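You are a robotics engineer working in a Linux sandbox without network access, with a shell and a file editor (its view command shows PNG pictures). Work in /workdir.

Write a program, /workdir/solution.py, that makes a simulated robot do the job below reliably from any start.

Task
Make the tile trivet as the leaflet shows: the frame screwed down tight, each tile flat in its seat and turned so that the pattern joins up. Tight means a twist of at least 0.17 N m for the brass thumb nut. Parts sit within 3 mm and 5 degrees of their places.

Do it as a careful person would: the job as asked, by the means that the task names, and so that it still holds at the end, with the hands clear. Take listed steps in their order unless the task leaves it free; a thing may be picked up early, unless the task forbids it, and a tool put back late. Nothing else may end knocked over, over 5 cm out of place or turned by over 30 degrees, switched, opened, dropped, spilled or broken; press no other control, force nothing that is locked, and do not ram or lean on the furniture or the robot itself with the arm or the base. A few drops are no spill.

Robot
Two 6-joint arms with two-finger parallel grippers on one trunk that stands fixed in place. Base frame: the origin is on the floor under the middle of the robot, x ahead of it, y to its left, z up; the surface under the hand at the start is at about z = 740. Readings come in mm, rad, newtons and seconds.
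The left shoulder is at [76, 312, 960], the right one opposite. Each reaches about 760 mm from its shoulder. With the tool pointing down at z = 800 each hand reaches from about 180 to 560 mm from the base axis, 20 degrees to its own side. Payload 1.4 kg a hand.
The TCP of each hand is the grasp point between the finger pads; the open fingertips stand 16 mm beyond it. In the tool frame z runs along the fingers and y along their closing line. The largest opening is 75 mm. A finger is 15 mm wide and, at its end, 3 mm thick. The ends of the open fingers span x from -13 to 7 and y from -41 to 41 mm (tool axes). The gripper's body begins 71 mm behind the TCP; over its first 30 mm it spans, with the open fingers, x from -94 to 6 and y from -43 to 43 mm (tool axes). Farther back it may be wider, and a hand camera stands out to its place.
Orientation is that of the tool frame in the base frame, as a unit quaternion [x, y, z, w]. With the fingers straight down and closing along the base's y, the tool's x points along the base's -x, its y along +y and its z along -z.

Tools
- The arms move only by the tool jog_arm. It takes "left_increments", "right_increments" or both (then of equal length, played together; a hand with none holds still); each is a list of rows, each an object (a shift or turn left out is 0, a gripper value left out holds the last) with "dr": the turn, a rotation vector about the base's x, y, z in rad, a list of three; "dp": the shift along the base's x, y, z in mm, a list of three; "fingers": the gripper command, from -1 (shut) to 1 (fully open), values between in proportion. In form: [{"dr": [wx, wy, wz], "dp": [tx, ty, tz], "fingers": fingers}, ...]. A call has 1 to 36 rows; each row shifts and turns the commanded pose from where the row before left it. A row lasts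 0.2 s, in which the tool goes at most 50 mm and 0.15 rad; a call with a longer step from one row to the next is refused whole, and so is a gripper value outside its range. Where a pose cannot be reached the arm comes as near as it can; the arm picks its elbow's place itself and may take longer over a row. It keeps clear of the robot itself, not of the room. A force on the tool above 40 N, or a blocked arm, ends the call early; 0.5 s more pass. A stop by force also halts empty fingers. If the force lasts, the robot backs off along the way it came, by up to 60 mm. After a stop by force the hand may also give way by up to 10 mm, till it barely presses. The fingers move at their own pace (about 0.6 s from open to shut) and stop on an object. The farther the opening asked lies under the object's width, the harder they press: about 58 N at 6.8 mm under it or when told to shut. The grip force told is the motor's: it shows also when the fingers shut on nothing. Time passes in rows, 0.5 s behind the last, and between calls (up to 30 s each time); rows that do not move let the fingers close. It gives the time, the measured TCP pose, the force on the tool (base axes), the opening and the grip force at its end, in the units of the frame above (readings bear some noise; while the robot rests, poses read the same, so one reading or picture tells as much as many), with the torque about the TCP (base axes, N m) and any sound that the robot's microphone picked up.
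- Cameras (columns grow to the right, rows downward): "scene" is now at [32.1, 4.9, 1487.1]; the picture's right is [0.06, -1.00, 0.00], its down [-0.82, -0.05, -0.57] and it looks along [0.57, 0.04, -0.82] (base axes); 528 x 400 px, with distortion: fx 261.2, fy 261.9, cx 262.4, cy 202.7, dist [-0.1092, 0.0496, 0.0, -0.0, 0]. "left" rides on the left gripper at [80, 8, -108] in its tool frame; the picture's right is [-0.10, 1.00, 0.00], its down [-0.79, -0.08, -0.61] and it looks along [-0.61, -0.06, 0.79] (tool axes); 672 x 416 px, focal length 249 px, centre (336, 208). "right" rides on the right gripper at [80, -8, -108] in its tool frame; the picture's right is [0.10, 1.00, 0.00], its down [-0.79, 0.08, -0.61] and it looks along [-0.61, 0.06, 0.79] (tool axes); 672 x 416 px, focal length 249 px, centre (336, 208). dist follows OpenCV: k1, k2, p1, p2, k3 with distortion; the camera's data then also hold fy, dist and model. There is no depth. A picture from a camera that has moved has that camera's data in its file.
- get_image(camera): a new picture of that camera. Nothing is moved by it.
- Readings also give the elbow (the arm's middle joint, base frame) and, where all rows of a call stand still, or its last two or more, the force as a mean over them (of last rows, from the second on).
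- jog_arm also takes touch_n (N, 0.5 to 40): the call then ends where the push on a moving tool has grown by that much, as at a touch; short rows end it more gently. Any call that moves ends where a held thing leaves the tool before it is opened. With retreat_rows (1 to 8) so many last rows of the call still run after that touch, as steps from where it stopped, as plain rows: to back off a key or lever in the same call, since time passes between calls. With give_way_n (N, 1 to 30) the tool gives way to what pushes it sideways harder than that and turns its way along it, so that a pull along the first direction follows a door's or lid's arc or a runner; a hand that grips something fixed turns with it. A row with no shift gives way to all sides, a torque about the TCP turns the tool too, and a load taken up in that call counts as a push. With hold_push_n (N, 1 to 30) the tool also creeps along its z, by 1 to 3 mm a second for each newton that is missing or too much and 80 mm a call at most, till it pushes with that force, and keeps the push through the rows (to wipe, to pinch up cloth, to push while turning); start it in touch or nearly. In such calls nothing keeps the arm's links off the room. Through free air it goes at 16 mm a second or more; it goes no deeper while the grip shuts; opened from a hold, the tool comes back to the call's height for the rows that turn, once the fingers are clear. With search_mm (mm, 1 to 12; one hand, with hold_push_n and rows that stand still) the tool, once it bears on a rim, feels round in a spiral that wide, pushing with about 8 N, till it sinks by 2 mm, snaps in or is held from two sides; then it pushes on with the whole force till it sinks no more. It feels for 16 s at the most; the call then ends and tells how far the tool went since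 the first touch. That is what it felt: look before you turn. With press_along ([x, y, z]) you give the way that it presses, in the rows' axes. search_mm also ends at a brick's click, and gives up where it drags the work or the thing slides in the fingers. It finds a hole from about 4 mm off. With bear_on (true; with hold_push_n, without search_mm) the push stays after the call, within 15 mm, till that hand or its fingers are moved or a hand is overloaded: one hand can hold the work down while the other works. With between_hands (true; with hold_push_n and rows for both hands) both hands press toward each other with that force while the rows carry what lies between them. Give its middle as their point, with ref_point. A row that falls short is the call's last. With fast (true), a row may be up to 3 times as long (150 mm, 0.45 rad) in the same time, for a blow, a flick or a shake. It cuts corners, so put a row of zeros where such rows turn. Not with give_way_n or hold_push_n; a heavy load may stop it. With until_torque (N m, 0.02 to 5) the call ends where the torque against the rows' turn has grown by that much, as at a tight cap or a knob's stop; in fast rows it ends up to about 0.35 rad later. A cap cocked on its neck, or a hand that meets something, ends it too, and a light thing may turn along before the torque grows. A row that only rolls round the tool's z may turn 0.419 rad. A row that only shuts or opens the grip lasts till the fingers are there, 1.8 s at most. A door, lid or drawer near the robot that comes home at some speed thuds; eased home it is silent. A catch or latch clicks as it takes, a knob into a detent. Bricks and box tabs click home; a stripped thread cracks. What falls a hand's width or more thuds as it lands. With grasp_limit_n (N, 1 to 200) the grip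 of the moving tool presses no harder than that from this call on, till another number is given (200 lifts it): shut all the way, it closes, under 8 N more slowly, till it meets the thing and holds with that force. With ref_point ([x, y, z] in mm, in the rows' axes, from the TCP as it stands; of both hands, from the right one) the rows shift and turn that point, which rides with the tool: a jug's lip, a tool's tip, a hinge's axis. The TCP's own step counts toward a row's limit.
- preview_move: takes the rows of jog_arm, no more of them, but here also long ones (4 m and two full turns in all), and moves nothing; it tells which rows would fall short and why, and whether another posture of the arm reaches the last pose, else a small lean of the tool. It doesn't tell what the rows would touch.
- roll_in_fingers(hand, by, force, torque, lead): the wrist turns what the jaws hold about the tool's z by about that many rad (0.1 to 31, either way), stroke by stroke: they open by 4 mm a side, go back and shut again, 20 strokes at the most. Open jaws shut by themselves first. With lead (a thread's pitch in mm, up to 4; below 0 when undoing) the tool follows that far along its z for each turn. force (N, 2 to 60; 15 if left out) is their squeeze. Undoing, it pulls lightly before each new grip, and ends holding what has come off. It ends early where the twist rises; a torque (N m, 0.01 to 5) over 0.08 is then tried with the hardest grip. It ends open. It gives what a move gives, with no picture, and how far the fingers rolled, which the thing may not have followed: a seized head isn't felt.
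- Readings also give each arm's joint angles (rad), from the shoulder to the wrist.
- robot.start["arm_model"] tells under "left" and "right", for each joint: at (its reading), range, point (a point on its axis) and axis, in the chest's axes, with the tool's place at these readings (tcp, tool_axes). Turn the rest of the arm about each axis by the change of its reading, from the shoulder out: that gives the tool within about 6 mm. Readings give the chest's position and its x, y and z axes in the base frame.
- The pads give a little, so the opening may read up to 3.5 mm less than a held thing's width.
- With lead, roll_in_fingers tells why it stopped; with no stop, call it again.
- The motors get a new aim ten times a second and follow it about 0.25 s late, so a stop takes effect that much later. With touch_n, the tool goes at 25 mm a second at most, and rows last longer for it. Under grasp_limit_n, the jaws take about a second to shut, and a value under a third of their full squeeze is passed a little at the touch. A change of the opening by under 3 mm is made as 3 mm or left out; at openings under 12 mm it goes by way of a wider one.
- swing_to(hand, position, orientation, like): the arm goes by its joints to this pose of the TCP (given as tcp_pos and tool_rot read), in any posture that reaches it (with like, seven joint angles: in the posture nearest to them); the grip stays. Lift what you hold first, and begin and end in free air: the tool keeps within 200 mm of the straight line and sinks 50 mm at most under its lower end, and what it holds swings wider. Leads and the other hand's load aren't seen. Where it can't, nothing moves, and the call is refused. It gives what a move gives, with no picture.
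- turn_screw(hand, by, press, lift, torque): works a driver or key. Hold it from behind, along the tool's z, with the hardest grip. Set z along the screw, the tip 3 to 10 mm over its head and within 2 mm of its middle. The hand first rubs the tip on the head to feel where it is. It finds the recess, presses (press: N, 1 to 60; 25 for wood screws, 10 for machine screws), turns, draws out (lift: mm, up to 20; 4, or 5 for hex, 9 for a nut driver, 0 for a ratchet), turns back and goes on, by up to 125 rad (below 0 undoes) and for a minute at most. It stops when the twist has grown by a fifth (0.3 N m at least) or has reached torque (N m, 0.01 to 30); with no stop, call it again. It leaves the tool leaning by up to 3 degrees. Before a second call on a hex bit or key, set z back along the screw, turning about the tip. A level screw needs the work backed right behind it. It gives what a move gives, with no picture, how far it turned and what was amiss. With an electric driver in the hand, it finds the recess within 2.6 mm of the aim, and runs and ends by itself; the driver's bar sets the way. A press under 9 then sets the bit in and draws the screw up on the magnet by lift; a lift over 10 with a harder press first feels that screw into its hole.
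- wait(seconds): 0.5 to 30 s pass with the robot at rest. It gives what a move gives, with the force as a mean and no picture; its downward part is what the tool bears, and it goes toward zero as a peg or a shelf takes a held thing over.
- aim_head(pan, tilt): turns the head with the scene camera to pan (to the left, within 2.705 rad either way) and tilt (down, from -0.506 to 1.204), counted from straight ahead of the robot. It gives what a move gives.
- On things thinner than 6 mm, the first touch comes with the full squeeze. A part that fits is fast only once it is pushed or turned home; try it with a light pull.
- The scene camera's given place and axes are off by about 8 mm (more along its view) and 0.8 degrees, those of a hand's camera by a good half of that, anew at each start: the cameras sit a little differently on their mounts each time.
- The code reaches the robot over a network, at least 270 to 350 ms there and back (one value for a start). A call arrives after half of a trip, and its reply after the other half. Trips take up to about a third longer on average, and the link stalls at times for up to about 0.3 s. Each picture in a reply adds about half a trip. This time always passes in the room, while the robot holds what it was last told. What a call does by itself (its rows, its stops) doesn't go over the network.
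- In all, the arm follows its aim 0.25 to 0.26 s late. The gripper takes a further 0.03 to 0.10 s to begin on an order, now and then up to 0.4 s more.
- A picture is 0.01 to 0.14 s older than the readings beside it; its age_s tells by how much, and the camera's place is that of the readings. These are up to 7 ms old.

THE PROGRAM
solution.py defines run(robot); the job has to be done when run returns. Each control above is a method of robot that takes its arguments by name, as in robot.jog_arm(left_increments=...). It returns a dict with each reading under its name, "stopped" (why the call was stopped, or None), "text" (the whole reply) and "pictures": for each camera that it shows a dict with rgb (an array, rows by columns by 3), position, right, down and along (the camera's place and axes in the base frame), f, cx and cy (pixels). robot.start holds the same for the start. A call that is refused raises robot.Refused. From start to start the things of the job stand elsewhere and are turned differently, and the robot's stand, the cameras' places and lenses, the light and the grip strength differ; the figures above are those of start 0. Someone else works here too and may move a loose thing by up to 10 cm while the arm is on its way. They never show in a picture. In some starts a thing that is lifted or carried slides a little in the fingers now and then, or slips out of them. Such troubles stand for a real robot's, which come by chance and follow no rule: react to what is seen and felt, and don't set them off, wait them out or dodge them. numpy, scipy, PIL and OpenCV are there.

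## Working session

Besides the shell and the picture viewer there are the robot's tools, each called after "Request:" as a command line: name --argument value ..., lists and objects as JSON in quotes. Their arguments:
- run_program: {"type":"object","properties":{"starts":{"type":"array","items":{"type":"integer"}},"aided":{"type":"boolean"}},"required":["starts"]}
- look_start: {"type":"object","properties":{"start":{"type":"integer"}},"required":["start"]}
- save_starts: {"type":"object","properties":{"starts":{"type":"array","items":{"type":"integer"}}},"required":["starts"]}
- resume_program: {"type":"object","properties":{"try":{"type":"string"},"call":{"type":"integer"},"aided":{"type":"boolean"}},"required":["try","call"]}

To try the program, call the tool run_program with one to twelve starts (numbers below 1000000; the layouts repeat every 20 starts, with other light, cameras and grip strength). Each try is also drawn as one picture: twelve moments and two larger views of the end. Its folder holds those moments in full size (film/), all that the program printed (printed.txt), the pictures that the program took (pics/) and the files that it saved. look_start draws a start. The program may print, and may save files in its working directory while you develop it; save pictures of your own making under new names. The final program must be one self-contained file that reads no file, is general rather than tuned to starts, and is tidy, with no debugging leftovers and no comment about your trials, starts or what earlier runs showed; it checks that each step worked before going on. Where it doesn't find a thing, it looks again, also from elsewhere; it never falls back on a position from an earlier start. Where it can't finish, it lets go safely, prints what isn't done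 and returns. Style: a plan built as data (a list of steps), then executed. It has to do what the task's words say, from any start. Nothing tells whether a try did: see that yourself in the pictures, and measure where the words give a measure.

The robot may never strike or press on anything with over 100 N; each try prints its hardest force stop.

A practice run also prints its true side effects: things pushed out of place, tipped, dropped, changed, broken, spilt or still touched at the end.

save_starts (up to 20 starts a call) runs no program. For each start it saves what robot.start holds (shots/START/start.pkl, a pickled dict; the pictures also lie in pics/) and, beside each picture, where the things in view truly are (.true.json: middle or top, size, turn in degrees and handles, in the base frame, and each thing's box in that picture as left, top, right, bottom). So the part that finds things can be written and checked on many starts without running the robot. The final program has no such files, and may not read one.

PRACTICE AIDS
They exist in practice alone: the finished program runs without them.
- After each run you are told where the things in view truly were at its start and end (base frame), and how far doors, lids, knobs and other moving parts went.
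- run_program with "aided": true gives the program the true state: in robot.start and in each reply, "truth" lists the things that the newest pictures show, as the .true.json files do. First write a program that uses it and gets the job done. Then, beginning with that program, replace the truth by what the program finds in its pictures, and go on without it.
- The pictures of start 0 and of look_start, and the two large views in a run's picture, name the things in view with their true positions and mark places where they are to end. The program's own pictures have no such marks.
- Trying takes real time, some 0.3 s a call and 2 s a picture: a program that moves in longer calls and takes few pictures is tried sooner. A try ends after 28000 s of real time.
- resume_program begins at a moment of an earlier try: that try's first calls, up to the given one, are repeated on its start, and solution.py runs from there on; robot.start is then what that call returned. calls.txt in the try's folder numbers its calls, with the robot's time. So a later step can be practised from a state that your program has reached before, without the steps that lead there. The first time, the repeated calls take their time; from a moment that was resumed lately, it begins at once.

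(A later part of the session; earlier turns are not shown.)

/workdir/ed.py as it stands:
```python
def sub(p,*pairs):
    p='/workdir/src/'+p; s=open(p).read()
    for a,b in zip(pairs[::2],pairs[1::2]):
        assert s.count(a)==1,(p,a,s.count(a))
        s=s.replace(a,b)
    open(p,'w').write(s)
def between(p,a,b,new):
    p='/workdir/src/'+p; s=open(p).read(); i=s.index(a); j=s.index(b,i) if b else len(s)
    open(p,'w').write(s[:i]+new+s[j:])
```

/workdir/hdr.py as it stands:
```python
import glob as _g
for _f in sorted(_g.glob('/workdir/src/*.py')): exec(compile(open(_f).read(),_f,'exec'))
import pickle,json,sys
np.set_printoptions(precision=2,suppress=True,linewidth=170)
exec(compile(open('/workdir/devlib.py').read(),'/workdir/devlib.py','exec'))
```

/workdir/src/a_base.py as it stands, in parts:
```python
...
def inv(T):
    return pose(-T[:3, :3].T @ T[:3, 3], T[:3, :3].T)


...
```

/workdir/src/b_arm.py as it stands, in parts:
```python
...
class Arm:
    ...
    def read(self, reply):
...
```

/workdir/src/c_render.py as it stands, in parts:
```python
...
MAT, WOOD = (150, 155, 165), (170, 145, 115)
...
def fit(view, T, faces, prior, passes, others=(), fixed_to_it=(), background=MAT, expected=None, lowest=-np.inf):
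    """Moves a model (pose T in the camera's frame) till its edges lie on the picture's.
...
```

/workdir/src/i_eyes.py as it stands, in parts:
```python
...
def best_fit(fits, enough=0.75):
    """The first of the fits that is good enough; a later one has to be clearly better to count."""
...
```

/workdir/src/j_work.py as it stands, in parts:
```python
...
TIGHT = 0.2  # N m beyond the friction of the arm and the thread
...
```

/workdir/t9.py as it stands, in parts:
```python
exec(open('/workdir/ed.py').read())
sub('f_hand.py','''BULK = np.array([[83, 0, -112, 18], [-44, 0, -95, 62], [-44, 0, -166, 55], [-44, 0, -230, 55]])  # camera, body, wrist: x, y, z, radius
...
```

```bash
cd /workdir; cat src/j_work.py | head -520
```

```text
# ---------------------------------------------------------------- picking up and putting down

HOVER = 45.0
STRETCH = 7.0  # the cost from which on a grip is too far out to be sure
NEAR, FAR = 450.0, 635.0  # from an arm's base
DRAGGING_PRESS = 7.0
LEAST_HOLD = 8.0  # an opening under this means empty fingers
FREE_X = np.array([MAT_X[0] - 68, MAT_X[0] - 105])  # where parts may be set down, from the base's middle


def tip_tolerance(mm, up):
    return tolerance(np.eye(4), (mm, mm, up), (2.5, 2.5, 2))


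class Handler(Bench):
    """Carries parts about."""

    def __init__(self, robot):
        super().__init__(robot)
        self.shunned = collections.Counter()  # added cost of (hand, grip) pairs that have failed

    def in_the_way(self, part):
        """Everything but the table and this part."""
        return Obstacles([part_box(other) for other in self.parts if other is not part] + fixture_boxes(self.board)[1:])

    def free_table(self):
        return [(x, y) for x in self.board[0, 3] + FREE_X for y in range(-420, 421, 60)]

    def ways_to_hold(self, kind, T, obstacles):
        ways = options(self.hands, kind, T, obstacles)
        ways.cost += [[self.shunned[hand, grip] for grip in grips_for(kind)] for hand in self.hands]
        return ways

    def stops(self, part, y=0):
        """The options for setting a part down on the free table, near a y and turned every way."""
        kind, others, obstacles = part.kind, self.in_the_way(part), self.obstacles(part)
        turns = [turn(z=angle) for angle in np.arange(0, kind.period - 1e-6, np.pi / 4)]
        if fallen(part.T):
            turns += [toppled(np.eye(4), *way) for way in itertools.product((*SIDE_RESTS, 100 * DEG), np.arange(8) * np.pi / 4)]
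        found, spots = [], 0
        for point in sorted(self.free_table(), key=lambda point: abs(point[1] - y) - point[0]):
            places = [self.resting(kind, shift(*point) @ T) for T in turns]
            points = [apply(T, surface_of(kind)) for T in places]
            places = [T for T, p in zip(places, points) if others.distances(p).min() > 28 and p[:, 0].min() > 230]
            found += [self.ways_to_hold(kind, T, obstacles) for T in places]
            spots += bool(places)
            if spots == 4:
                break
        return found

    def ways_to_take(self, part, obstacles=None):
        T = part.T if part.astray else self.resting(part.kind, part.T)
        return self.ways_to_hold(part.kind, T, obstacles or self.obstacles(part))

    def approach(self, part, choose):
        """Brings a hand over a part for the move that choose finds for it, choosing anew after a close look."""
        move, worst = choose(part, self.ways_to_take(part)), np.zeros((len(self.hands), len(grips_for(part.kind))))
        for _ in range(4):
            if move.hand is None:
                return move
            hand, planned = move.hand, move.start @ move.grip.tool
            log("TAKE", part.kind.name, describe(move))  # DEV
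            self.give_room(hand)
            hand.travel(shift(z=HOVER) @ planned, move.grip.opening)
            self.inspect(hand, part)
            here, index = self.ways_to_take(part), self.hands.index(hand)
            worst[index] = np.maximum(worst[index], here.cost[index])  # what a hand's own look has found awkward stays so
            here.cost = np.maximum(here.cost, worst)
            here.cost[index] -= 1  # this hand is there already
            move = choose(part, here)
            if move.hand is hand:
                change = gap(move.start @ move.grip.tool, planned)
                if norm(change[:3]) < 30 and norm(change[3:]) < 50 * DEG:
                    return move
        raise Trouble(f"the {part.kind.name} keeps being somewhere else")

    def take(self, part, move):
        """Lowers the open fingers round a part, looking as they go, grips it and sees how it is held."""
        hand, grip, above = move.hand, move.grip, part.kind.size[2] + 2
        log("  with", describe(move), show(gap(part.T, np.eye(4))), truth_near(part.T))  # DEV
        part.T = pose(part.T[:3, 3], move.start[:3, :3])
        hand.reach(shift(z=above + 1) @ part.T @ grip.tool, grip.opening)
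        for height, mm, up in ((above - 1, 2.5, 3), (0, 2, 0.7), (0, 2, 0.7), (0, 2, 0.8), (0, 2.5, 1)):
            self.follow_part(hand, part)
            goal, weight = shift(z=height) @ part.T @ grip.tool, tip_tolerance(mm, up)
            log("  tip off", show(gap(hand.tool @ pose(TIP), goal @ pose(TIP))))  # DEV
            if hand.miss(goal, pose(TIP), weight) < 1:
                if not height:
                    break
                goal = part.T @ grip.tool
            if norm(gap(goal, hand.tool)[:3]) > 7:
                hand.reach(goal, step=6)
            else:
                hand.settle(goal, weight, tries=2)
        if norm(gap(hand.tool @ pose(TIP), goal @ pose(TIP))[:3]) > 9:
            raise Trouble(f"the fingers do not get to the {part.kind.name}")
        hand.set_fingers(0, rows=4)
        log("  closed", hand.opening, hand.reply[hand.name + "_finger_force"])  # DEV
        if hand.opening < LEAST_HOLD:
            raise Trouble(f"the fingers missed the {part.kind.name}")
        hand.held, hand.hold = part, inv(hand.tool) @ part.T
        hand.hold[1, 3] = inv(grip.tool)[1, 3]
        hand.reach(shift(z=16) @ hand.tool, step=6)
        self.see_held(hand, hand.look(), anew=True)
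        log("  hold off", show(gap(hand.hold, inv(grip.tool))), hand.opening)  # DEV

    def let_go(self, hand, room):
        """Opens by so much beyond the part and lifts the fingers off it."""
        part = hand.held
        hand.send([hand.q])
        part.T, part.astray, hand.held = hand.tool @ hand.hold, False, None
        hand.set_fingers(min(hand.opening + 2 + room, FULL_OPENING), rows=4)
        hand.reach(shift(z=25) @ hand.tool, step=7)

    def set_down(self, hand, place):
        hand.travel(shift(z=8) @ place @ inv(hand.hold))
        self.see_held(hand, hand.look())
        hand.reach(shift(z=-1) @ place @ inv(hand.hold), step=4)
        self.let_go(hand, 10)

    def put_aside(self, hand):
        """Lays what a hand holds on the free table, as level as the hand can."""
        others, up = self.in_the_way(hand.held), hand.hold[:3, 2]
        lean = np.clip(np.arctan2(-up[0], -up[2]), -20 * DEG, 44 * DEG)

        def worth(tool):
            points = apply(tool @ hand.hold, surface_of(hand.held.kind))
            room = min(others.distances(points).min(), 3 * others.clearance(tool, hand.opening + 12), points[:, 0].min() - 200, 35)
            return room - 3 * reach_cost(hand, tool) - apart(tool, hand.tool) / 50

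        tools = [hand_pose((*point, SAFE_Z), bearing(hand.name, point) + swing * DEG, lean)
                 for point in self.free_table() for swing in (0, -45, 45, -90, 90)]
        tool = max((shift(z=TABLE_Z - 1 - hand.lowest(T)) @ T for T in tools), key=worth)
        log("ASIDE", hand.held.kind.name, tool[:3, 3])  # DEV
        hand.travel(shift(z=12) @ tool)
        hand.reach(tool, step=4)
        self.let_go(hand, 10)

    def pressing_pose(self, part, points, hands, rolls=(0, -90, 90)):
        """The hand and pose that put the shut fingertips on a part, best on the first point; leaning far, they slip."""
        obstacles, ways = self.obstacles(part), []
        for hand, point, swing, lean, roll in itertools.product(hands, points, (0, -25, 25), (24, 33, 40, 46, 4), rolls):
            tool = fingertip_pose(point, bearing(hand.name, point) + swing * DEG, lean * DEG, roll * DEG)
            cost = reach_cost(hand, tool) + 2 * max(0.0, 1.25 - hand.joints_for(tool)[2]) + lean / 30 + 3 * (not 20 < lean <= 40)
            cost += (abs(roll) + abs(swing)) / 200 + norm(point - points[0]) / 10
            if np.isfinite(cost):
                crowding = max(0.0, 3 - obstacles.clearance(shift(z=2) @ tool, 8))
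                ways.append((cost + crowding + apart(tool, hand.tool) / 400 + norm(gap(tool, hand.tool)[3:]) / 8, hand, tool))
        if not ways:
            raise Trouble(f"no hand gets at the {part.kind.name}")
        log("  pressing", round(min(w[0] for w in ways), 1), [(w[1].name, round(tilt_of(w[2] @ FINGERS_DOWN) / DEG), w[1].joints_for(w[2]).round(2).tolist()) for w in [min(ways, key=lambda way: way[0])]])  # DEV
        return min(ways, key=lambda way: way[0])[1:]

    def slide(self, hand, tool, path, press, sway=0):
        """Sets the shut fingertips down at a pose, scrapes along a path that counts from there, and lifts them."""
        hand.reach(shift(z=8) @ tool, step=7)
        hand.settle(shift(z=8) @ tool, tip_tolerance(3, 2), tries=3)
        hand.reach(shift(z=-1) @ tool, step=5)
        log("  tip off", show(gap(hand.tool @ pose(TIP), tool @ pose(TIP))))  # DEV
        with contextlib.suppress(Stopped):
            hand.scrape([shift(*point) @ tool for point in path], press)
            if sway:
                hand.wiggle(press / 2, sway, 1)
        log("  slid", show(gap(hand.tool @ pose(TIP), tool @ pose(TIP))), path[-1], hand.reply[hand.name + "_contact_force"])  # DEV
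        hand.reach(shift(*path[-1], 20) @ tool, step=7)
        hand.take_command()

    def plan_drag(self, part):
        """The hand, its pose on a part's top, and the free way along which it brings the part nearest."""
        others, middle = self.in_the_way(part), part.T[:3, 3]
        outline = apply(part.T, surface_of(part.kind))
        outline[:, 2] = MAT_Z + 5

        def left_to_go(choice):
            hand, way = choice
            blocked = np.mean([others.distances(outline + share * way).min() < 3 for share in np.linspace(0.15, 1, 7)])
            too_near = max(0.0, self.board[0, 3] + FREE_X[0] - middle[0] - way[0])
            return max(span(hand.name, middle + way), NEAR) + span(hand.name, middle) + 80 * blocked + 2 * too_near

        ways = [length * point for point in circle(0, 0, 0, 1, 24) for length in (30, 60)]
        hand, way = min(itertools.product(self.hands, ways), key=left_to_go)
        top = pose(middle) @ turn(z=bearing(hand.name, middle))
        shares = (0.2, 0, -0.18, -0.36) if part.kind is NUT else (0, -0.18, -0.36)  # a nut pulled by its near side falls over
        points = apply(top, [(share * part.kind.size[1], 0, part.kind.size[2] / 2) for share in shares])
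        return *self.pressing_pose(part, points, [hand]), way

    def drag(self, part):
        hand, tool, way = self.plan_drag(part)
        for _ in range(3):
            looking, planned = hand, tool
            self.give_room(hand)
            hand.travel(shift(z=35) @ tool, 0)
            self.inspect(hand, part)
            hand, tool, way = self.plan_drag(part)
            if hand is looking and apart(tool, planned) < 25 and norm(gap(tool, planned)[3:]) < 30 * DEG:
                log("DRAG", part.kind.name, show(gap(part.T, np.eye(4))), way, truth_near(part.T))  # DEV
                self.slide(hand, tool, np.linspace((0, 0), way[:2], int(norm(way) / 5)), DRAGGING_PRESS + part.failures)
                part.T = pose(0.9 * way) @ part.T
                self.inspect(hand, part)
                log("  dragged to", show(gap(part.T, np.eye(4))), truth_near(part.T))  # DEV
                return

    def bring_within_reach(self, part):
        """Drags a part nearer while the hands could take it only at a stretch or not at all."""
        for _ in range(5):
            far = min(span(name, part.T[:, 3]) for name in SIDE) > FAR
            if part.kind in RAILS or cheapest(part.kind, self.ways_to_take(part)) < (STRETCH + 2.5 - part.failures if far else np.inf):
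                return
            self.drag(part)

    def fetch(self, part):
        """Brings a part forward to the free table."""
        def choose(part, here):
            moves = [best_move(self.hands, part.kind, here, stop) for stop in stops]
            return min(moves, key=lambda move: move.cost, default=Move(np.inf))

        for _ in range(3):
            self.bring_within_reach(part)
            stops = self.stops(part, 240 * np.sign(part.T[1, 3]))
            move = self.approach(part, choose)
            if move.hand:
                self.take(part, move)
                return self.set_down(move.hand, move.end)
        raise Trouble(f"no hand can take the {part.kind.name}")

    def fetch_from_behind(self):
        """Brings forward the parts that would be hard to take once the trivet has grown in front of them."""
        self.survey()
        trivet = [part_box(Part(seat.kind, self.board @ seat.T, seat)) for seat in SEATS]
        later = Obstacles(fixture_boxes(self.board) + trivet)
        for part in self.loose():
            behind = part.kind not in RAILS and part.T[0, 3] > self.board[0, 3]
            if behind and cheapest(part.kind, self.ways_to_take(part, later)) > STRETCH:
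                self.fetch(part)

    def clear_way(self, parts):
        """Fetches another part that keeps the hands from all of these."""
        for part, other in sorted(itertools.product(parts, self.loose()), key=lambda pair: apart(pair[0].T, pair[1].T)):
            if other is not part and apart(part.T, other.T) < 200 and np.isfinite(cheapest(other.kind, self.ways_to_take(other))):
                if np.isfinite(cheapest(part.kind, self.ways_to_take(part, self.obstacles(part, other)))):
                    return self.fetch(other)
        self.fetch(parts[0])

    def free_hands(self):
        """Whatever has happened: lays down what is held, lets go of what is gripped, and lifts the hands."""
        self.surveyed = False
        for hand in self.hands:
            hand.send([hand.q] * 3)
            if hand.held and hand.opening < LEAST_HOLD:
                log("DROPPED", hand.held.kind.name, hand.tool[:3, 3])  # DEV
                hand.held.T, hand.held.astray, hand.held = hand.tool @ hand.hold, True, None
            if hand.lowest(hand.tool) < SAFE_Z - 5:
                if not hand.held:
                    hand.set_fingers(min(hand.opening + 10, FULL_OPENING))
                hand.reach(hand.raised(hand.tool), step=7)
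            hand.take_command()
            if hand.held:
                self.put_aside(hand)


# ---------------------------------------------------------------- fitting parts


def seat_tolerance(kind, place, mm, up):
    along, across = np.broadcast_to(mm, 2)
    if kind in RAILS:
        return tolerance(place, (along, across, up), (4, 0.7, along * 0.5))
    return tolerance(place, (along, across, up), (1.8, 1.8, 30 if kind is NUT else 1.0))


def bearing_points(kind, at):
    """Where a part bears on its seat, given its pose in the seat's frame; they lie at height 0 when it sits."""
    points = [(-STUD, 0, 0), (STUD, 0, 0)] if kind in RAILS else [(0, 0, 0)] if kind is NUT else np.c_[SIGNS, np.zeros(4)] * 25
    down = np.array([0, 0, kind.size[2] / 2])
    return apply(at, points - down) + down


def height_over(kind, at):
    return bearing_points(kind, at)[:, 2].max()


def sits(seat, at):
    """Whether a part is in its seat, given its pose in the seat's frame; a tile on a rib is tilted by 4 degrees."""
    if seat.kind is NUT:
        return norm(at[:2, 3]) < 3.5 and at[2, 3] < seat.stop + 3.5
    if seat.kind in RAILS:
        flat = height_over(seat.kind, at) < 1.7 and tilt_of(at) < 1.8 * DEG
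    else:
        flat = at[2, 3] < 2.1 and tilt_of(at) < 2.2 * DEG
    return flat and norm(at[:2, 3]) < 3 and abs(yaw_of(at)) < 3 * DEG


class Fitter(Handler):
    """Brings parts into their seats, watching part and base in the same picture."""

    def sight(self, hand, place):
        """Where the place (in the base's frame) is now, and the held part's pose in the place's frame."""
        view = hand.look()
        self.see_held(hand, view)
        T = self.see_board(hand, view, [(inv(hand.mount) @ hand.hold, hand.held.kind.faces)]) @ place
        log("  at", show(gap(inv(T) @ hand.tool @ hand.hold, np.eye(4))), "hold", show(gap(hand.hold, np.eye(4))[:3]), hand.q[2].round(2))  # DEV
        return T, inv(T) @ hand.tool @ hand.hold

    def line_up(self, hand, place, aim, mm, done=lambda at: False, tries=14):
        """Nudges the held part onto the arc along which the shoulder alone lowers it to the aim."""
        for count in range(tries + 1):
            T, at = self.sight(hand, place)
            fall = hand.fall(hand.hold)
            shear = np.eye(6) - np.outer(fall - np.eye(6)[2], np.eye(6)[2])
            goal = moved(T @ inv(place) @ aim, fall * 2.7) @ inv(hand.hold)
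            weight = seat_tolerance(hand.held.kind, T, mm, 1.8) @ shear
            log("     miss", (weight @ gap(goal @ hand.hold, hand.tool @ hand.hold)).round(1))  # DEV
            if done(at) or hand.miss(goal, hand.hold, weight) < 1 + 0.06 * count or count == tries:
                return at
            room = self.obstacles(hand.held).clearance(self.board @ inv(hand.board) @ goal, hand.opening)
            if hand.margin(goal) < -0.03 or room < -3:
                raise Trouble(f"the {hand.held.kind.name} has turned in the fingers")
            if np.abs(hand.joints_for(goal) - hand.q).max() > 0.07:
                hand.reach(goal, step=6)
            else:
                hand.nudge(hand.best_step(goal, hand.hold, weight))

    def pass_gate(self, hand, place, gate, tip):
        """Lowers the held part through a narrow place, shoving and swaying it on the rim; tells whether it is through."""
        kind, aim = hand.held.kind, gate.over(place) @ tip
        level = height_over(kind, inv(place) @ aim)

        def ray_to(at):
            return at[:3, 3] - apply(inv(self.board_for(hand) @ place), (hand.tool @ hand.mount)[:3, 3])

        def through(at):
            ray = ray_to(at)
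            too_far = (kind is NUT) * (at[:2, 3] @ ray[:2]) / (ray[:2] @ ray[:2])
            return height_over(kind, at) - too_far * ray[2] / 2 < level - gate.depth and apart(place @ at, goal) < 5

        for count, farther in enumerate(gate.tries):
            if count:
                hand.sink(-7)
            away = place[:2, :2] @ ray_to(inv(place) @ aim)[:2]
            goal = shift(*(farther * away / norm(away))) @ aim
            at = self.line_up(hand, place, goal, gate.room, through)
            if through(at):
                return True
            hand.sink(height_over(kind, at) - level + (6 if kind is NUT else 4.5))
            for shove, sway in (4, 0), (0, 2), (6, 0), (0, 4), (0, 0):
                _, at = self.sight(hand, place)
                if through(at):
                    return True
                way = (goal - place @ at)[:2, 3]
                if norm(way) > 3.5:
                    break
                if sway:
                    log("  wiggle")  # DEV
                    hand.wiggle(1.5, sway)
                elif shove and norm(way) > 0.3:
                    log("  shove", way)  # DEV
                    hand.reach(hand.board @ shift(*(shove * way / norm(way)), -5) @ goal @ inv(hand.hold), step=2)
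            log("  not in")  # DEV
        return False

    def bottom_out(self, hand, place, height):
        """Brings a part that is guided already down to a height over its seat, as far as it will go."""
        for sway in (0, 0, 2, 3):
            T, at = self.sight(hand, place)
            left = height_over(hand.held.kind, at) - height
            if left < 1.3:
                return
            if sway:
                hand.wiggle(1.5, sway)
            elif left > 4:
                hand.reach(T @ shift(z=height - 1) @ inv(hand.hold), step=4)
            else:
                hand.sink(left + 1.5)

    def lay(self, hand, place, drop):
        """Moves a tile out against the frame, which guides it, and lowers it between the ribs."""
        outward = np.sign(place[:2, 3].round())
        if outward.any():
            height = drop if outward.all() else max(drop, 5.5)
            hand.reach(hand.board @ shift(*((4.5 if outward.all() else 1.6) * outward), height) @ place @ inv(hand.hold), step=4)
        if not outward.all():
            room = np.abs(place[:2, :2].T) @ np.where(outward, 2.0, 0.5)
            at = self.line_up(hand, place, shift(*(0.3 * outward), max(drop, RIB_HEIGHT)) @ place, room, tries=6)
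            hand.sink(height_over(hand.held.kind, at) - drop + 1)

    def insert(self, hand, seat, place, grip):
        part, kind = hand.held, seat.kind
        entry = seat.gates[0].over(place) if seat.gates else shift(z=RIB_HEIGHT) @ place
        tip, _ = min(tipped(kind), key=lambda way: way[1] + reach_cost(hand, self.board @ entry @ way[0] @ inv(hand.hold)))
        drop = 0 if kind is NUT else min(7.0, drop_height(self.obstacles(part), self.board @ place @ inv(hand.hold), grip))
        log("INSERT", seat.name, "drop", drop, "slant", tilt_of(tip) / DEG)  # DEV
        hand.travel(self.board @ shift(z=9) @ entry @ tip @ inv(hand.hold))
        for gate in seat.gates:  # past its first gate a part cannot stray any more, and may be rubbed in
            if gate.height > drop + 1.5 and not self.pass_gate(hand, place, gate, tip) and gate is seat.gates[0]:
                raise Trouble(f"the {kind.name} does not go in")
        if kind in TILES:
            self.lay(hand, place, drop)
        elif tilt_of(tip) < 7 * DEG:
            self.bottom_out(hand, place, max(drop, seat.stop))
        self.let_go(hand, 5)
        self.confirm(hand, part, seat, place)

    def see_seated(self, hand, view, part, place, height):
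        """The pose of a part in the frame of a place on the base, where it is expected at a height."""
        kind, expected = part.kind, shift(z=height) @ place
        board = self.see_board(hand, view, [(inv(view.camera) @ self.board_for(hand) @ expected, kind.faces)], part)
        if kind is NUT:
            trials = [(expected, (0.5, 0.5, 2.5), (0.3, 0.3, 0.01))]
        else:
            across, along = 10 * DEG, (2.5 if kind in RAILS else 10) * DEG
            slants = [shift(z=4) @ turn(x, y) for x, y in ((across, 0), (-across, 0), (0, along), (0, -along))]
            trials = [(expected, (0.8, 0.8, 2), (3, 3, 1))] + [(expected @ slant, (3, 3, 3), (5, 5, 3)) for slant in slants]
        found = best_fit(self.see_part(hand, view, part, board @ T, mm, degrees, shadowed=True) for T, mm, degrees in trials)
        trace(hand, view, "seated", found)  # DEV
        at = inv(board @ place) @ view.camera @ found.T
        log("  seated", show(gap(at, np.eye(4))), "height", round(height_over(kind, at), 1), round(found.agree, 2), truth_near(board @ place))  # DEV
        return at, found.agree

    def rub(self, part, spot, press):
        """Bears on a spot of a part that hangs in its seat, pushes it downhill and sways it."""
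        hand, tool = self.pressing_pose(part, apply(part.T, [spot]), self.hands)
        log("RUB", hand.name, press)  # DEV
        self.give_room(hand)
        hand.travel(shift(z=16) @ tool, 0)
        view = hand.look()
        tool = self.see_board(hand, view, [(inv(view.camera) @ part.T, part.kind.faces)], part) @ inv(self.board) @ tool
        downhill = part.T[:2, 2] / max(norm(part.T[:2, 2]), 0.02) * (part.kind in TILES)
        self.slide(hand, tool, np.outer(np.linspace(0, 8, 5), downhill), press, 6)

    def go_to_see(self, part, place):
        """Brings a hand's camera before a part that is at a place on the base; gives that hand."""
        hand, tool = self.pressing_pose(part, apply(self.board @ place, [(0, 0, part.kind.size[2] / 2)]), self.hands, (0,))
        self.give_room(hand)
        hand.travel(shift(z=30) @ tool, 0)
        return hand

    def confirm(self, hand, part, seat, place):
        """Checks that a part sits in its seat, and rubs it in where it hangs."""
        part.seat, part.astray = None, True
        for rubs_left in (3, 2, 1, 0):
            at, agree = self.see_seated(hand, hand.look(), part, place, seat.stop)
            if agree < 0.4:
                raise Lost(f"the {seat.name} is not in its seat")
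            if sits(seat, at):
                part.T = self.board @ place @ shift(*np.clip(at[:2, 3], -0.5, 0.5), seat.stop) @ turn(z=yaw_of(at))
                part.seat, part.astray = seat, False
                return
            part.T = self.board @ place @ at
            if part.kind is NUT or not rubs_left:
                raise Trouble(f"the {seat.name} does not sit in its seat")
            higher = (-62 * np.sign(at[2, 0]) * (-1) ** rubs_left, np.clip(100 * at[2, 1], -6, 6)) if part.kind in RAILS else (0, 0)
            self.rub(part, (*higher, part.kind.size[2] / 2), 11 - 2 * rubs_left)
            hand = self.go_to_see(part, place)

    def revisit(self, part, seat):
        """Goes to look at a part that seems to be in its seat."""
        place = nearest_twin(seat.kind, seat.T, inv(self.board) @ part.T)
        self.confirm(self.go_to_see(part, place), part, seat, place)

    def part_in(self, seat):
        return next((part for part in self.parts if part.seat is seat), None)

    def carry(self, seat):
        """Takes the handiest loose part a step on toward a seat: into it, or to the table for another grip."""
        kind, goal = seat.kind, self.board @ seat.T
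        if not self.loose(kind):
            raise Lost(f"no {kind.name} is to be seen")
        for part in self.loose(kind):
            turned = 0 if kind is NUT else abs(wrap(yaw_of(part.T) - yaw_of(goal), kind.period))
            if part.astray and apart(part.T, goal) < 12 and turned < 15 * DEG:
                if part.failures < 2 or part.failures % 2 or not np.isfinite(cheapest(kind, self.ways_to_take(part))):
                    part.failures += 1
                    return self.revisit(part, seat)
        there = options(self.hands, kind, goal, self.obstacles(*(part for part in self.loose(kind) if part.astray)), seated=True)
        known_stops = functools.cache(lambda part, has_fallen: self.stops(part))

        def choose(part, here):
            return first_move(self.hands, kind, here, there, lambda: known_stops(part, fallen(part.T)))

        costs = {part: choose(part, self.ways_to_take(part)).cost + 2 * part.failures - 50 * part.astray for part in self.loose(kind)}
        part = min(costs, key=costs.get)
        if not np.isfinite(costs[part]):
            return self.clear_way(self.loose(kind))
        self.bring_within_reach(part)
        part.failures += 1
        move = self.approach(part, choose)
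        if move.hand is None:
            return
        self.shunned[move.hand, move.grip] += 1
        self.take(part, move)
        if move.final:
            self.insert(move.hand, seat, inv(self.board) @ move.end, move.grip)
        else:
            self.set_down(move.hand, move.end)
        self.shunned[move.hand, move.grip] -= 1
        part.failures = 0

    def install(self, seat):
        for _ in range(6):
            self.survey()
            if self.part_in(seat):
                return
            self.carry(seat)
        if not self.part_in(seat):
            raise Trouble(f"no way was found to bring a {seat.kind.name} to its seat")

    def review(self):
        """Looks at all the tiles once more, and goes to any that does not seem to lie flat."""
        for seat in TILE_SEATS:
            self.install(seat)
        hand = self.nearer_hand(self.board[:3, 3])
        view, doubtful = self.overlook(hand, self.board[:3, 3], 0, 12, 60, 70), []
        for seat in TILE_SEATS:
            at, agree = self.see_seated(hand, view, self.part_in(seat), seat.T, 0)
            if agree < 0.5 or not sits(seat, at):
                doubtful.append(seat)
        for seat in doubtful:
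            self.revisit(self.part_in(seat), seat)
```

```bash
cd /workdir; sed -n 520,620p src/j_work.py; cat src/k_run.py; cat build.py
```

```text
# ---------------------------------------------------------------- screwing

NUT_OPENING, SOUND_GRIP = 42.0, 21.0
THREAD_PITCH = 1.0
FEELING_TURN = 18 * DEG
TIGHT = 0.2  # N m beyond the friction of the arm and the thread


class Assembler(Fitter):
    """Also screws the nuts down."""

    def nut_height(self, hand, part):
        """How far a nut stands above the frame: reckoned from its turns, and corrected by a look.

        From low down the base's distance is unsure, so later looks from there change its pose only a little.
        """
        seat, before = part.seat, hand.board
        place = self.board @ seat.T
        height = part.T[2, 3] - place[2, 3]
        at, agree = self.see_seated(hand, hand.look(), part, seat.T, height)
        if agree < 0.25 and height > THREAD - 1.5 * THREAD_PITCH:  # farther down, the thread holds it
            part.seat, part.astray = None, True
            raise Lost("a thumb nut is not on its stud")
        if before is not None:
            change = np.clip(0.35 * gap(hand.board @ seat.T, before @ seat.T), -0.6, 0.6) * (agree > 0.5)
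            hand.board = moved(before @ seat.T, change) @ inv(seat.T)
        height = max(height + 0.6 * agree * (at[2, 3] - height), -0.5)
        part.T = shift(z=height) @ place
        return height

    def stroke(self, hand, axis, angle, idle):
        """Grips a nut and turns it, first a short way to feel its twist; gives that, and the angle made."""
        hand.set_fingers(0, rows=1)
        if hand.opening < SOUND_GRIP:
            log("  rim", hand.opening)  # DEV
            raise Stopped("the fingers caught the nut by its rim")
        start, friction = hand.tool, min(np.median(idle or [0.1]), 0.15)
        twist = hand.twist(axis, start, 0, -FEELING_TURN) - friction
        idle.append(twist + friction)
        log("  felt", round(twist + friction, 2), round(twist, 2), hand.reply[hand.name + "_contact_force"], hand.opening)  # DEV
        if twist < TIGHT / 2:
            hand.twist(axis, start, -FEELING_TURN, angle, until_torque=min(TIGHT + 0.03 - twist, 0.22))
        elif twist < TIGHT + 0.04:
            twist = max(twist, hand.twist(axis, start, -FEELING_TURN, -1.7 * FEELING_TURN) - friction)
            log("     then", round(twist, 2))  # DEV
        hand.send([hand.q])
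        return twist, angle / 2 + wrap(yaw_of(hand.tool @ inv(start)) - angle / 2)

    def tighten(self, seat):
        """Screws a nut down stroke by stroke, till it stands on the frame and its twist is felt twice."""
        self.install(seat)
        part = self.part_in(seat)
        hand, tool = screwing_grip(self.hands, self.board @ seat.T)
        back, fore = stroke_ends(hand, self.board @ seat.T, tool)
        middle, idle, tight = inv(self.board @ seat.T) @ tool, [], 0
        log("TIGHTEN", seat.name, hand.name, round(back / DEG), round(fore / DEG), "lean", round(tilt_of(tool @ FINGERS_DOWN) / DEG))  # DEV

        def grip_at(angle):
            return self.board_for(hand) @ inv(self.board) @ pose(part.T[:3, 3], (self.board @ seat.T)[:3, :3]) @ turn(z=angle) @ middle

        def come_down():
            hand.travel(shift(z=16) @ grip_at(back), NUT_OPENING)
            self.nut_height(hand, part)
            hand.reach(grip_at(back), step=6)

        def rise():
            hand.set_fingers(NUT_OPENING, rows=2)
            hand.reach(shift(z=22) @ hand.tool, step=7)
            hand.take_command()

        self.give_room(hand)
        come_down()
        for _ in range(int(12 * 2 * np.pi / (back - fore)) + 12):
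            height, turned = self.nut_height(hand, part), None
            hand.settle(grip_at(back), tip_tolerance(2.5, 1.8), tries=3)
            log("  tip off", show(gap(hand.tool @ pose(TIP), grip_at(back) @ pose(TIP))))  # DEV
            if hand.miss(grip_at(back), pose(TIP), tip_tolerance(3.5, 2.8)) < 1.2:
                with contextlib.suppress(Stopped):
                    twist, turned = self.stroke(hand, hand.board @ seat.T, fore - back, idle)
            if turned is None:
                rise()
                come_down()
                continue
            log("  turned", round(turned / DEG), "height", round(height, 1))  # DEV
            tight = tight + (twist >= TIGHT) if twist >= TIGHT / 2 and height < 3 else 0
            if tight == 2:
                return rise()
            part.T = shift(z=THREAD_PITCH * turned / (2 * np.pi)) @ part.T
            hand.set_fingers(NUT_OPENING, rows=2)
            hand.follow([hand.joints_for(grip_at(angle)) for angle in eased(back + turned, back, 0.125)])
            hand.command += 0.6 * (hand.q - hand.command)
        raise Trouble(f"the {seat.name} does not come tight")

# ---------------------------------------------------------------- the plan

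ATTEMPTS = 8


@dataclass
class Step:
    words: str
    action: object
    arguments: tuple = ()


def make_plan(job):
    """The leaflet's steps in their order, after getting to know the bench."""
    plan = [Step("raise the hands", job.free_hands), Step("find the base", job.find_board)]
    plan += [Step(f"calibrate the {hand.name} hand", job.calibrate, (hand,)) for hand in job.hands]
    plan += [Step("fetch what lies behind the base", job.fetch_from_behind)]
    plan += [Step(f"put on the {seat.name}", job.install, (seat,)) for seat in RAIL_SEATS]
    for seat in NUT_SEATS:
        plan += [Step(f"put on the {seat.name}", job.install, (seat,)), Step(f"tighten the {seat.name}", job.tighten, (seat,))]
    plan += [Step(f"lay the {seat.name}", job.install, (seat,)) for seat in TILE_SEATS]
    return plan + [Step("check that the tiles lie flat", job.review)]


def carry_out(job, step):
    """Does a step, starting it afresh with free hands where it goes wrong; tells whether it is done."""
    for attempt in range(ATTEMPTS):
        try:
            if attempt:
                job.free_hands()
            step.action(*step.arguments)
            checkpoint(job, step.words)  # DEV
            return True
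        except (Trouble, job.robot.Refused, np.linalg.LinAlgError, cv2.error) as trouble:
            log("TROUBLE", step.words, ":", trouble, "" if isinstance(trouble, Trouble) else traceback.format_exc())  # DEV
            print(f"Could not {step.words}: {trouble}.")
    return False


def execute(job, plan):
    done = len(list(itertools.takewhile(lambda step: carry_out(job, step), plan)))
    last_steps = [Step("let go", job.free_hands), Step("take the hands away", job.give_room, (None,))]
    left = plan[done:] + [step for step in last_steps if not carry_out(job, step)]
    print("Not done: " + "; ".join(step.words for step in left) + "." if left else "The trivet is made.")


def run(robot):
    job = Assembler(robot)
    execute(job, make_plan(job))
import sys,glob
# build.py final | dev [experiment.py]
src=''.join(('\n' if i else '')+open(f).read() for i,f in enumerate(sorted(glob.glob('src/*.py'))))
if sys.argv[1]=='final': src=''.join(l for l in src.splitlines(True) if not l.rstrip().endswith('# DEV'))
else: src+=''.join(open(f).read() for f in sys.argv[2:])+open('devlib.py').read()
import os
if os.environ.get('RESUME'):
    import base64,pickle
    d,n=os.environ['RESUME'].split(':'); d=glob.glob('runs/'+d)[0]
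    first=pickle.load(open(d+'/rec.pkl','rb'))['start']
    src+='import base64\nSTATE=%r\nFIRST=pickle.loads(base64.b64decode(%r))\n'%(base64.b64encode(open(f'{d}/state{n}.pkl','rb').read()),base64.b64encode(pickle.dumps(first)))
compile(src,'solution.py','exec'); open('solution.py','w').write(src); print(len(src.splitlines()),'lines')
```

```bash
cd /workdir; sed -n 225,330p src/i_eyes.py
```

```text
    def see_board(self, hand, view, loose=(), without=None):
        """The base's pose as this hand sees it now; loose are (pose, faces) pairs that lie in front of it."""
        expected, guess = inv(view.camera) @ self.board, inv(view.camera) @ self.board_for(hand)
        faces = self.assembly(without)
        nuts = [(inv(self.board) @ part.T, NUT.faces) for part in self.fitted(without) if part.kind is NUT]

        def fitted_from(start, prior, passes):
            on_top = [(start @ T, shape) for T, shape in nuts]
            return fit(view, start, faces, prior, passes, loose, on_top, expected=expected, lowest=-2.5)

        found = fitted_from(guess, loose_prior(3, 0.5), COARSE)
        if found.agree < 0.55:
            log("  board again", round(found.agree, 2))  # DEV
            again = fitted_from(search(view, expected, faces, 24, 2), loose_prior(5, 1), ((4, 4),) + COARSE)
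            found = max(found, again, key=lambda f: f.agree)
        trace(hand, view, "board", found)  # DEV
        if found.agree < 0.45:
            raise Trouble("the base is not where it was")
        hand.board = view.camera @ found.T
        return hand.board

    def surroundings(self, hand, view, part):
        """What may hide a part in a view: the base, the mat and the other fitted parts."""
        board = inv(view.camera) @ self.board_for(hand)
        others = [(board @ inv(self.board) @ other.T, other.kind.faces) for other in self.fitted(part)]
        return [(board, BOARD.faces + MAT_FACES)] + others

    def see_part(self, hand, view, part, T, mm, degrees, passes=COARSE, shifted=False, depth=np.inf, shadowed=False):
        """Fits a part that is expected at T, so exactly along and about its axes, and in its distance.

        Shifted, it may be some way off; shadowed, a tile's lower edges are left out.
        """
        kind, guess = part.kind, inv(view.camera) @ T
        start, models = guess, [kind.faces]
        if kind is NUT and not fallen(T) and -apply(guess, (0, 0, 8)) @ guess[:3, 2] < 0.24 * norm(guess[:3, 3]):
            models.insert(0, EDGE_ON_NUT_FACES)
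        if shifted:
            spins = (0,) if kind is NUT else np.array([-1, 0, 1]) * (2 if kind in RAILS else 9) * DEG
            start = search(view, guess, kind.faces, 30, 2, spins)
        ray = np.r_[guess[:3, 3], 0, 0, 0] / norm(guess[:3, 3])
        prior = prior_in(guess, mm, degrees) + np.outer(ray, ray) / depth ** 2
        around, lowest = self.surroundings(hand, view, part), -3.5 if shadowed and kind in TILES else -np.inf
        return best_fit(fit(view, start, faces, prior, passes, around, background=WOOD, expected=guess, lowest=lowest) for faces in models)

    def see_held(self, hand, view, anew=False):
        """Measures how the held part lies in the fingers; a small part's distance is only doubted once it has shifted."""
        part, T = hand.held, hand.tool @ hand.hold
        sway = SWAYS[NUT] if part.kind is NUT else np.ones(3)
        found, steady = None, False
        if not anew and part.kind not in RAILS:
            found = self.see_part(hand, view, part, T, (1, 1, 1), 0.7 * sway, FINE, depth=0.02, shadowed=True)
            change = gap(view.camera @ found.T, T)
            steady = found.agree > 0.3 and norm(change[:3]) < 0.8 and norm(change[3:]) < 1.5 * DEG
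        if not steady or found.agree < 0.5:
            trials = (1.5, 2, FINE, False), (4, 6, COARSE, False), (6, 10, COARSE, True)
            depth = np.inf if part.kind is not NUT else 0.5 if anew else 1.5
            free = best_fit(self.see_part(hand, view, part, T, [mm] * 3, degrees * sway, passes, shifted, depth, not anew)
                            for mm, degrees, passes, shifted in trials)
            log("  held anew" if anew else "  held free", round(free.agree, 2), found and round(found.agree, 2), show(gap(hand.mount @ free.T, hand.hold))) if found or anew else 0  # DEV
            if not steady or free.agree > found.agree + 0.1:
                found, steady = free, False
        trace(hand, view, "held", found)  # DEV
        if not steady and (found.agree < 0.45 or abs((hand.mount @ found.T)[1, 3] - hand.hold[1, 3]) > 5):
            raise Trouble(f"the {part.kind.name} is not to be seen in the fingers")
        hand.hold = hand.mount @ found.T

    def level_under(self, points):
        """The height of the table, the mat, the rack or the trivet at these points."""
        x, y, _ = apply(inv(self.board), points).T
        level = np.where((MAT_X[0] < x) & (x < MAT_X[1]) & (MAT_Y[0] < y) & (y < MAT_Y[1]), MAT_Z, TABLE_Z)
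        for low, high in BATTENS_X:
            level[(low < x) & (x < high) & (BATTENS_Y[0] < y) & (y < BATTENS_Y[1])] = BATTEN_TOP
        level[np.maximum(abs(x), abs(y)) < BOARD_HALF] = BOARD_Z
        for part in self.fitted():
            half = np.array(part.kind.size) / 2
            inside = (np.abs(apply(inv(part.T), points)[:, :2]) < half[:2]).all(1)
            level[inside] = np.maximum(level[inside], part.T[2, 3] + half[2])
        return level

    def resting(self, kind, T):
        """A loose part's pose, raised or lowered to where it touches what is under it."""
        points = apply(T, surface_of(kind))
        return shift(z=(self.level_under(points) - points[:, 2]).max()) @ T

    def lying_flat(self, kind, T):
        """The pose of a part at about T if it lies flat; a nut may do so on its side or its head."""
        if kind is NUT and fallen(T):
            return self.resting(kind, toppled(T, min(*SIDE_RESTS, np.pi, key=lambda rest: abs(rest - tilt_of(T)))))
        flat = pose(T[:3, 3]) @ turn(z=yaw_of(T))
        if kind in RAILS:
            return self.resting(kind, flat)
        return shift(z=self.level_under(T[None, :3, 3])[0] + kind.size[2] / 2 - T[2, 3]) @ flat

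    def fits_from(self, hand, view, part, start, level=False, shifts=(False, True)):
        """Fits of a loose part that begin at a pose; level, it is taken to keep that pose's tilt and height."""
        sway = SWAYS.get(part.kind, np.ones(3))
        mm, degrees = ((8, 8, 2.5), sway * (0.7, 0.7, 8)) if level else ((8, 8, 4), sway * 8)
        if on_side(start):
            mm, degrees = (3, 8, 8), (8, 1, 0.1)
        return (self.see_part(hand, view, part, start, mm, degrees, shifted=shifted) for shifted in shifts)

    def see_lying(self, hand, view, part, T):
        """Fits a loose part near T, as it was believed to lie or flat."""
        flat = self.lying_flat(part.kind, T)
        starts = [(T, False)] if not fallen(T) and (tilt_of(T) > 3 * DEG or part.astray) else []
```

```bash
cd /workdir; cat twist.py; python3 twist.py 034; grep -n "def twist" -A28 src/b_arm.py
```

```text
import sys,glob,re
for d in sorted(glob.glob('runs/%s_*'%sys.argv[1])):
    out=[];tw=[];h=None
    for l in open(d+'/log.txt'):
        w=l.split()
        if len(w)<3: continue
        if w[2]=='felt': tw.append(float(w[4]))
        if w[2]=='then': tw[-1]=float(w[3])
        if w[2]=='turned': h=w[5]
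        if w[2]=='CHECKPOINT' and 'tighten' in l: out.append(f'{tw[-2]:.2f}/{tw[-1]:.2f} h{h} n{len(tw)}'); tw=[]
    print(d[5:],' | '.join(out))
034_start80 0.25/0.23 h-0.5 n23 | 0.30/0.29 h-0.5 n24 | 0.28/0.28 h-0.5 n13 | 0.40/0.33 h-0.5 n13
034_start81 0.27/0.32 h-0.3 n31 | 0.27/0.22 h-0.5 n22 | 0.45/0.45 h0.2 n17 | 0.42/0.41 h-0.5 n14
034_start82 0.34/0.31 h-0.4 n21 | 0.27/0.25 h-0.5 n24 | 0.46/0.35 h-0.5 n14 | 0.34/0.40 h-0.5 n13
034_start83 0.32/0.25 h-0.5 n30 | 0.29/0.31 h-0.5 n23 | 0.38/0.28 h0.9 n15 | 0.25/0.27 h-0.5 n14
034_start85 0.36/0.35 h-0.5 n30 | 0.27/0.25 h-0.5 n21 | 0.25/0.25 h-0.2 n15 | 0.31/0.29 h-0.5 n17
034_start89 0.26/0.33 h-0.5 n31 | 0.24/0.21 h-0.5 n20 | 0.39/0.44 h-0.3 n13 | 0.49/0.41 h-0.5 n14
034_start91 0.34/0.24 h-0.5 n23 | 0.22/0.31 h-0.5 n21 | 0.52/0.45 h-0.5 n15 | 0.47/0.45 h-0.5 n14
034_start93 0.33/0.26 h-0.5 n21 | 0.32/0.38 h-0.2 n36 | 0.33/0.26 h-0.5 n17 | 0.30/0.34 h0.8 n13
034_start94 0.34/0.42 h-0.5 n34 | 0.31/0.37 h-0.5 n23 | 0.43/0.44 h0.4 n14 | 0.05/0.32 h-0.5 n15
034_start95 0.25/0.20 h-0.5 n20 | 0.31/0.35 h-0.3 n32 | 0.38/0.42 h0.9 n14 | 0.34/0.35 h0.5 n14
034_start96 0.14/0.21 h-0.5 n22 | 0.26/0.29 h-0.5 n30 | 0.34/0.35 h-0.5 n14 | 0.35/0.28 h0.4 n14
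034_start98 0.26/0.26 h-0.5 n23 | 0.29/0.28 h1.3 n24 | 0.35/0.40 h-0.5 n15 | 0.39/0.26 h-0.5 n15
267:    def twist(self, axis, start, first, last, **options):
268-        """Turns a gripped thing about an axis, bearing down a little; the angles count from the start pose."""
269-        path = [self.joints_for(shift(z=-min(2, 3 * abs(a))) @ swung(axis, a, start)) for a in eased(first, last, 0.125)]
270-        commands = self.leading(path, self.q)
271-        self.send(commands + [commands[-1]] * 2, **options)
272-        return self.reply[self.name + "_wrist_torque"][2]
273-
274-    def best_step(self, goal, part, weight):
275-        """The joint step expected to leave the least weighted error of a point that the hand carries."""
276-        error = weight @ gap(goal @ part, self.tool @ part)
277-        J = weight @ jacobian(lambda q: self.true_pose(q) @ part, self.q)
278-        noise = (J ** 2).sum(0) * SCATTER ** 2
279-        best = (error @ error, np.zeros(6))
280-        for used in SUBSETS:
281-            A = J[:, used]
282-            step = np.linalg.solve(A.T @ A + np.eye(used.sum()) * 0.03 / 0.03 ** 2, A.T @ error)
283-            cost = norm(error - A @ step) ** 2 + noise[used].sum()
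284-            if cost < best[0]:
285-                best = (cost, np.zeros(6))
286-                best[1][used] = step
287-        return best[1]
288-
289-    def miss(self, goal, part, weight):
290-        return float(np.abs(weight @ gap(goal @ part, self.tool @ part)).max())
291-
292-    def settle(self, goal, weight, part=pose(TIP), tries=5):
293-        """Brings the tool to the goal, going by the readings, till the weighted error is under one."""
294-        for _ in range(tries):
295-            if self.miss(goal, part, weight) < 1:
```

```bash
cd /workdir; cat > /tmp/e.py <<'EOF'
exec(open('/workdir/ed.py').read())
sub('j_work.py',
 "till it stands on the frame and its twist is felt twice.", "till it stands on the frame and its twist is felt twice, or thrice if barely.",
 "middle, idle, tight = inv(self.board @ seat.T) @ tool, [], 0", "middle, idle, tight = inv(self.board @ seat.T) @ tool, [], []",
 """            tight = tight + (twist >= TIGHT) if twist >= TIGHT / 2 and height < 3 else 0
            if tight == 2:
""", """            if twist < TIGHT / 2 or height >= 3:
                tight.clear()
            elif twist >= TIGHT:
                tight.append(twist)
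            if len(tight) >= (2 if sum(tight) > 2.7 * TIGHT else 3):
""")
sub('i_eyes.py',
 """        return best_fit(fit(view, start, faces, prior, passes, around, background=WOOD, expected=guess, lowest=lowest) for faces in models)
""", """        return best_fit(fit(view, start, faces, prior, passes, around, background=WOOD, expected=guess, lowest=lowest)
                        for faces in models)
""")
EOF
python3 /tmp/e.py; cat h7.py; python3 build.py final; python3 unused.py; python3 build.py dev
```

```text
exec(open('h6.py').read().split("if sys.argv[1]")[0])
s=next(s for s in seqs if s['run']==sys.argv[1] and s['a']==int(sys.argv[2])); r=Run(s['run']); B=bench(r,s['a'])
log=lambda *a:print('    ',*a)
h=H(); h.board=None; h.held=Part(NUT,None); h.mount=s['views'][0]['mount']; h.hold=h.mount@s['views'][0]['T']; ims=[]
exec(open('h2.py').read().split("def vw")[1].join(['def vw','']).split("if __name__")[0])
def trace(hand,view,what,f): global F; F=f
for d in s['views'][1:]:
    v=r.view(d['n']); h.tool=v.camera@inv(h.mount); at=r.at(d['n']); h.board=v.camera@at['board']['T'] if 'board' in at else None
    B.see_held(h,v); print(d['n'],round(F.agree,2),h.hold[:3,3]); d=dict(d,T=s['views'][0]['T']); ims.append(crop(d,f"{d['n']} {F.agree:.2f}",f=F))
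sheet(ims)
2416 lines
unused ['run']
confirmed {'score'}
attrs set()
undefined {'trouble'}
long []
2534 lines
```

```bash
cd /workdir; export OMP_NUM_THREADS=1 OPENBLAS_NUM_THREADS=1; (python3 mock.py 11 > mock11.out 2>&1 &) ; cat h6.py; cat off.py | head -60
```

```text
# replay see_held on the recorded sequences, and the seated fits of tighten, with both models
exec(open('off.py').read())
seqs=pickle.load(open('held.pkl','rb')); NEW=EDGE_ON_NUT_FACES
def bench(r,n):
    B=Bench.__new__(Bench); k=max(int(f.split('state')[-1][:-4]) for f in glob.glob(r.d+'/state*.pkl') if int(f.split('state')[-1][:-4])<=n)
    st=pickle.load(open(r.d+f'/state{k}.pkl','rb')); seats={s.name:s for s in SEATS}
    B.board=st['board']; B.parts=[Part(KINDS[a],T,seats.get(s),*f) for a,T,s,*f in st['parts']]; return B
class H: pass
if sys.argv[1]=='held':
  runs={}
  for s in sorted(seqs,key=lambda s:s['elev']):
    if s['elev']>15 or len(s['views'])<3: continue
    r=runs.setdefault(s['run'],Run(s['run'])); B=bench(r,s['a']); out=[]
    for model in (NUT.faces,NEW):
        EDGE_ON_NUT_FACES=model; h=H(); h.board=None; h.held=Part(NUT,None); h.mount=s['views'][0]['mount']; h.hold=h.mount@s['views'][0]['T']; P=[]
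        for d in s['views'][1:]:
            v=r.view(d['n']); h.tool=v.camera@inv(h.mount); at=r.at(d['n']); h.board=v.camera@at['board']['T'] if 'board' in at else None
            try: B.see_held(h,v)
            except Trouble: P.append(np.full(3,np.nan)); continue
            P.append((inv(h.mount)@h.hold)[:3,3])
        P=np.array(P); out.append('drift %5.1f y %.1f'%(norm(P[-1])-norm(s['views'][0]['T'][:3,3]),np.ptp(P[:,0])))
    if out[0]!=out[1] and (abs(float(out[0].split()[1]))>.3 or abs(float(out[1].split()[1]))>.3 or float(out[1].split()[3])>.8): print(s['run'],s['a'],'e%.0f'%s['elev'],'e0 %.1f'%s.get('e0',np.nan),out)
else:
  R=[]
  for d in sorted(glob.glob('runs/034_*'))+['runs/033_start72']:
    r=Run(d[5:]); on=None; ns=[]
    for l in open(d+'/log.txt'):
        w=l.split()
        if len(w)<3: continue
        if w[2]=='TIGHTEN': on=' '.join(w[3:6]); mine=[]
        if w[2] in('CHECKPOINT','TROUBLE'):
            if on and 'far' in on: ns+=[(n,on,i) for i,n in enumerate(mine[-3:])]+[(n,on,-1) for n in mine[1:4]]
            on=None
        if on and w[2]=='seated': mine.append(int(w[0]))
    for n,on,i in ns:
        B=bench(r,n); seat=next(s for s in SEATS if s.name==on); part=next((p for p in B.parts if p.seat is seat),Part(NUT,None)); at=r.at(n); v=r.view(n); h=H(); h.board=v.camera@at['board']['T']
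        place=h.board@seat.T; row=[i]
        for model in (NUT.faces,NEW):
            EDGE_ON_NUT_FACES=model; f=B.see_part(h,v,part,place@shift(z=5 if i<0 else 0),(.5,.5,2.5),(.3,.3,.01),shadowed=True); row+=[f.agree,(inv(place)@v.camera@f.T)[2,3]]
        R.append(row); T=inv(v.camera)@place; e=np.arcsin(-apply(T,(0,0,8+5*(i<0)))@T[:3,2]/norm(T[:3,3]))/DEG; row.append(e)
        if min(row[1],row[3])<.62 or abs(row[4]-5*(i<0))>1.7: print(d[-7:],n,np.round(row,2).tolist())
  R=np.array(R)
  for m in (R[:,0]<0,R[:,0]>=0): print(m.sum(),R[m].mean(0)[1:],R[m].std(0)[1:],R[m].min(0)[1:],R[m].max(0)[1:])
# offline access to a run's pictures
exec(open('/workdir/hdr.py').read())
import glob
class Run:
    def __init__(s,name):
        s.d=d=glob.glob(f'/workdir/runs/{name}')[0]; s.R=R=pickle.load(open(d+'/rec.pkl','rb'))
        files=sorted((f for f in glob.glob(d+'/pics/*.png') if not f.split('/')[-1].startswith('000')),key=lambda f:int(f.split('/')[-1].split('_')[0]))
        s.calls=[c for c in R['calls'] if isinstance(c[2],dict)]
        ns=[i+1 for i,c in enumerate(s.calls) if c[0]=='get_image']; s.F=dict(zip(ns,files[len(files)-len(ns):])); s.traces=R['traces']
    def view(s,n,t=None):
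        c=s.calls[n-1]; p=dict(c[2]['pictures'][c[1]['camera']]); p['rgb']=cv2.imread(s.F[n])[...,::-1]
        v=make_view(p)
        t=t or next((t for t in s.traces if t['n']==n),None)
        if t:
            v.camera=t['camera']; v.clear[BODY_ROW:]=False; fingers=np.zeros(v.clear.shape,np.uint8)
            for points in finger_points(t['opening']):
                cv2.fillConvexPoly(fingers,np.int32(np.rint(cv2.convexHull(np.float32(v.project(apply(inv(t['mount']),points)))))),1)
            v.clear&=cv2.dilate(fingers,np.ones((3,3)))==0
        return v
    def at(s,n): return {t['what']:t for t in s.traces if t['n']==n}
```

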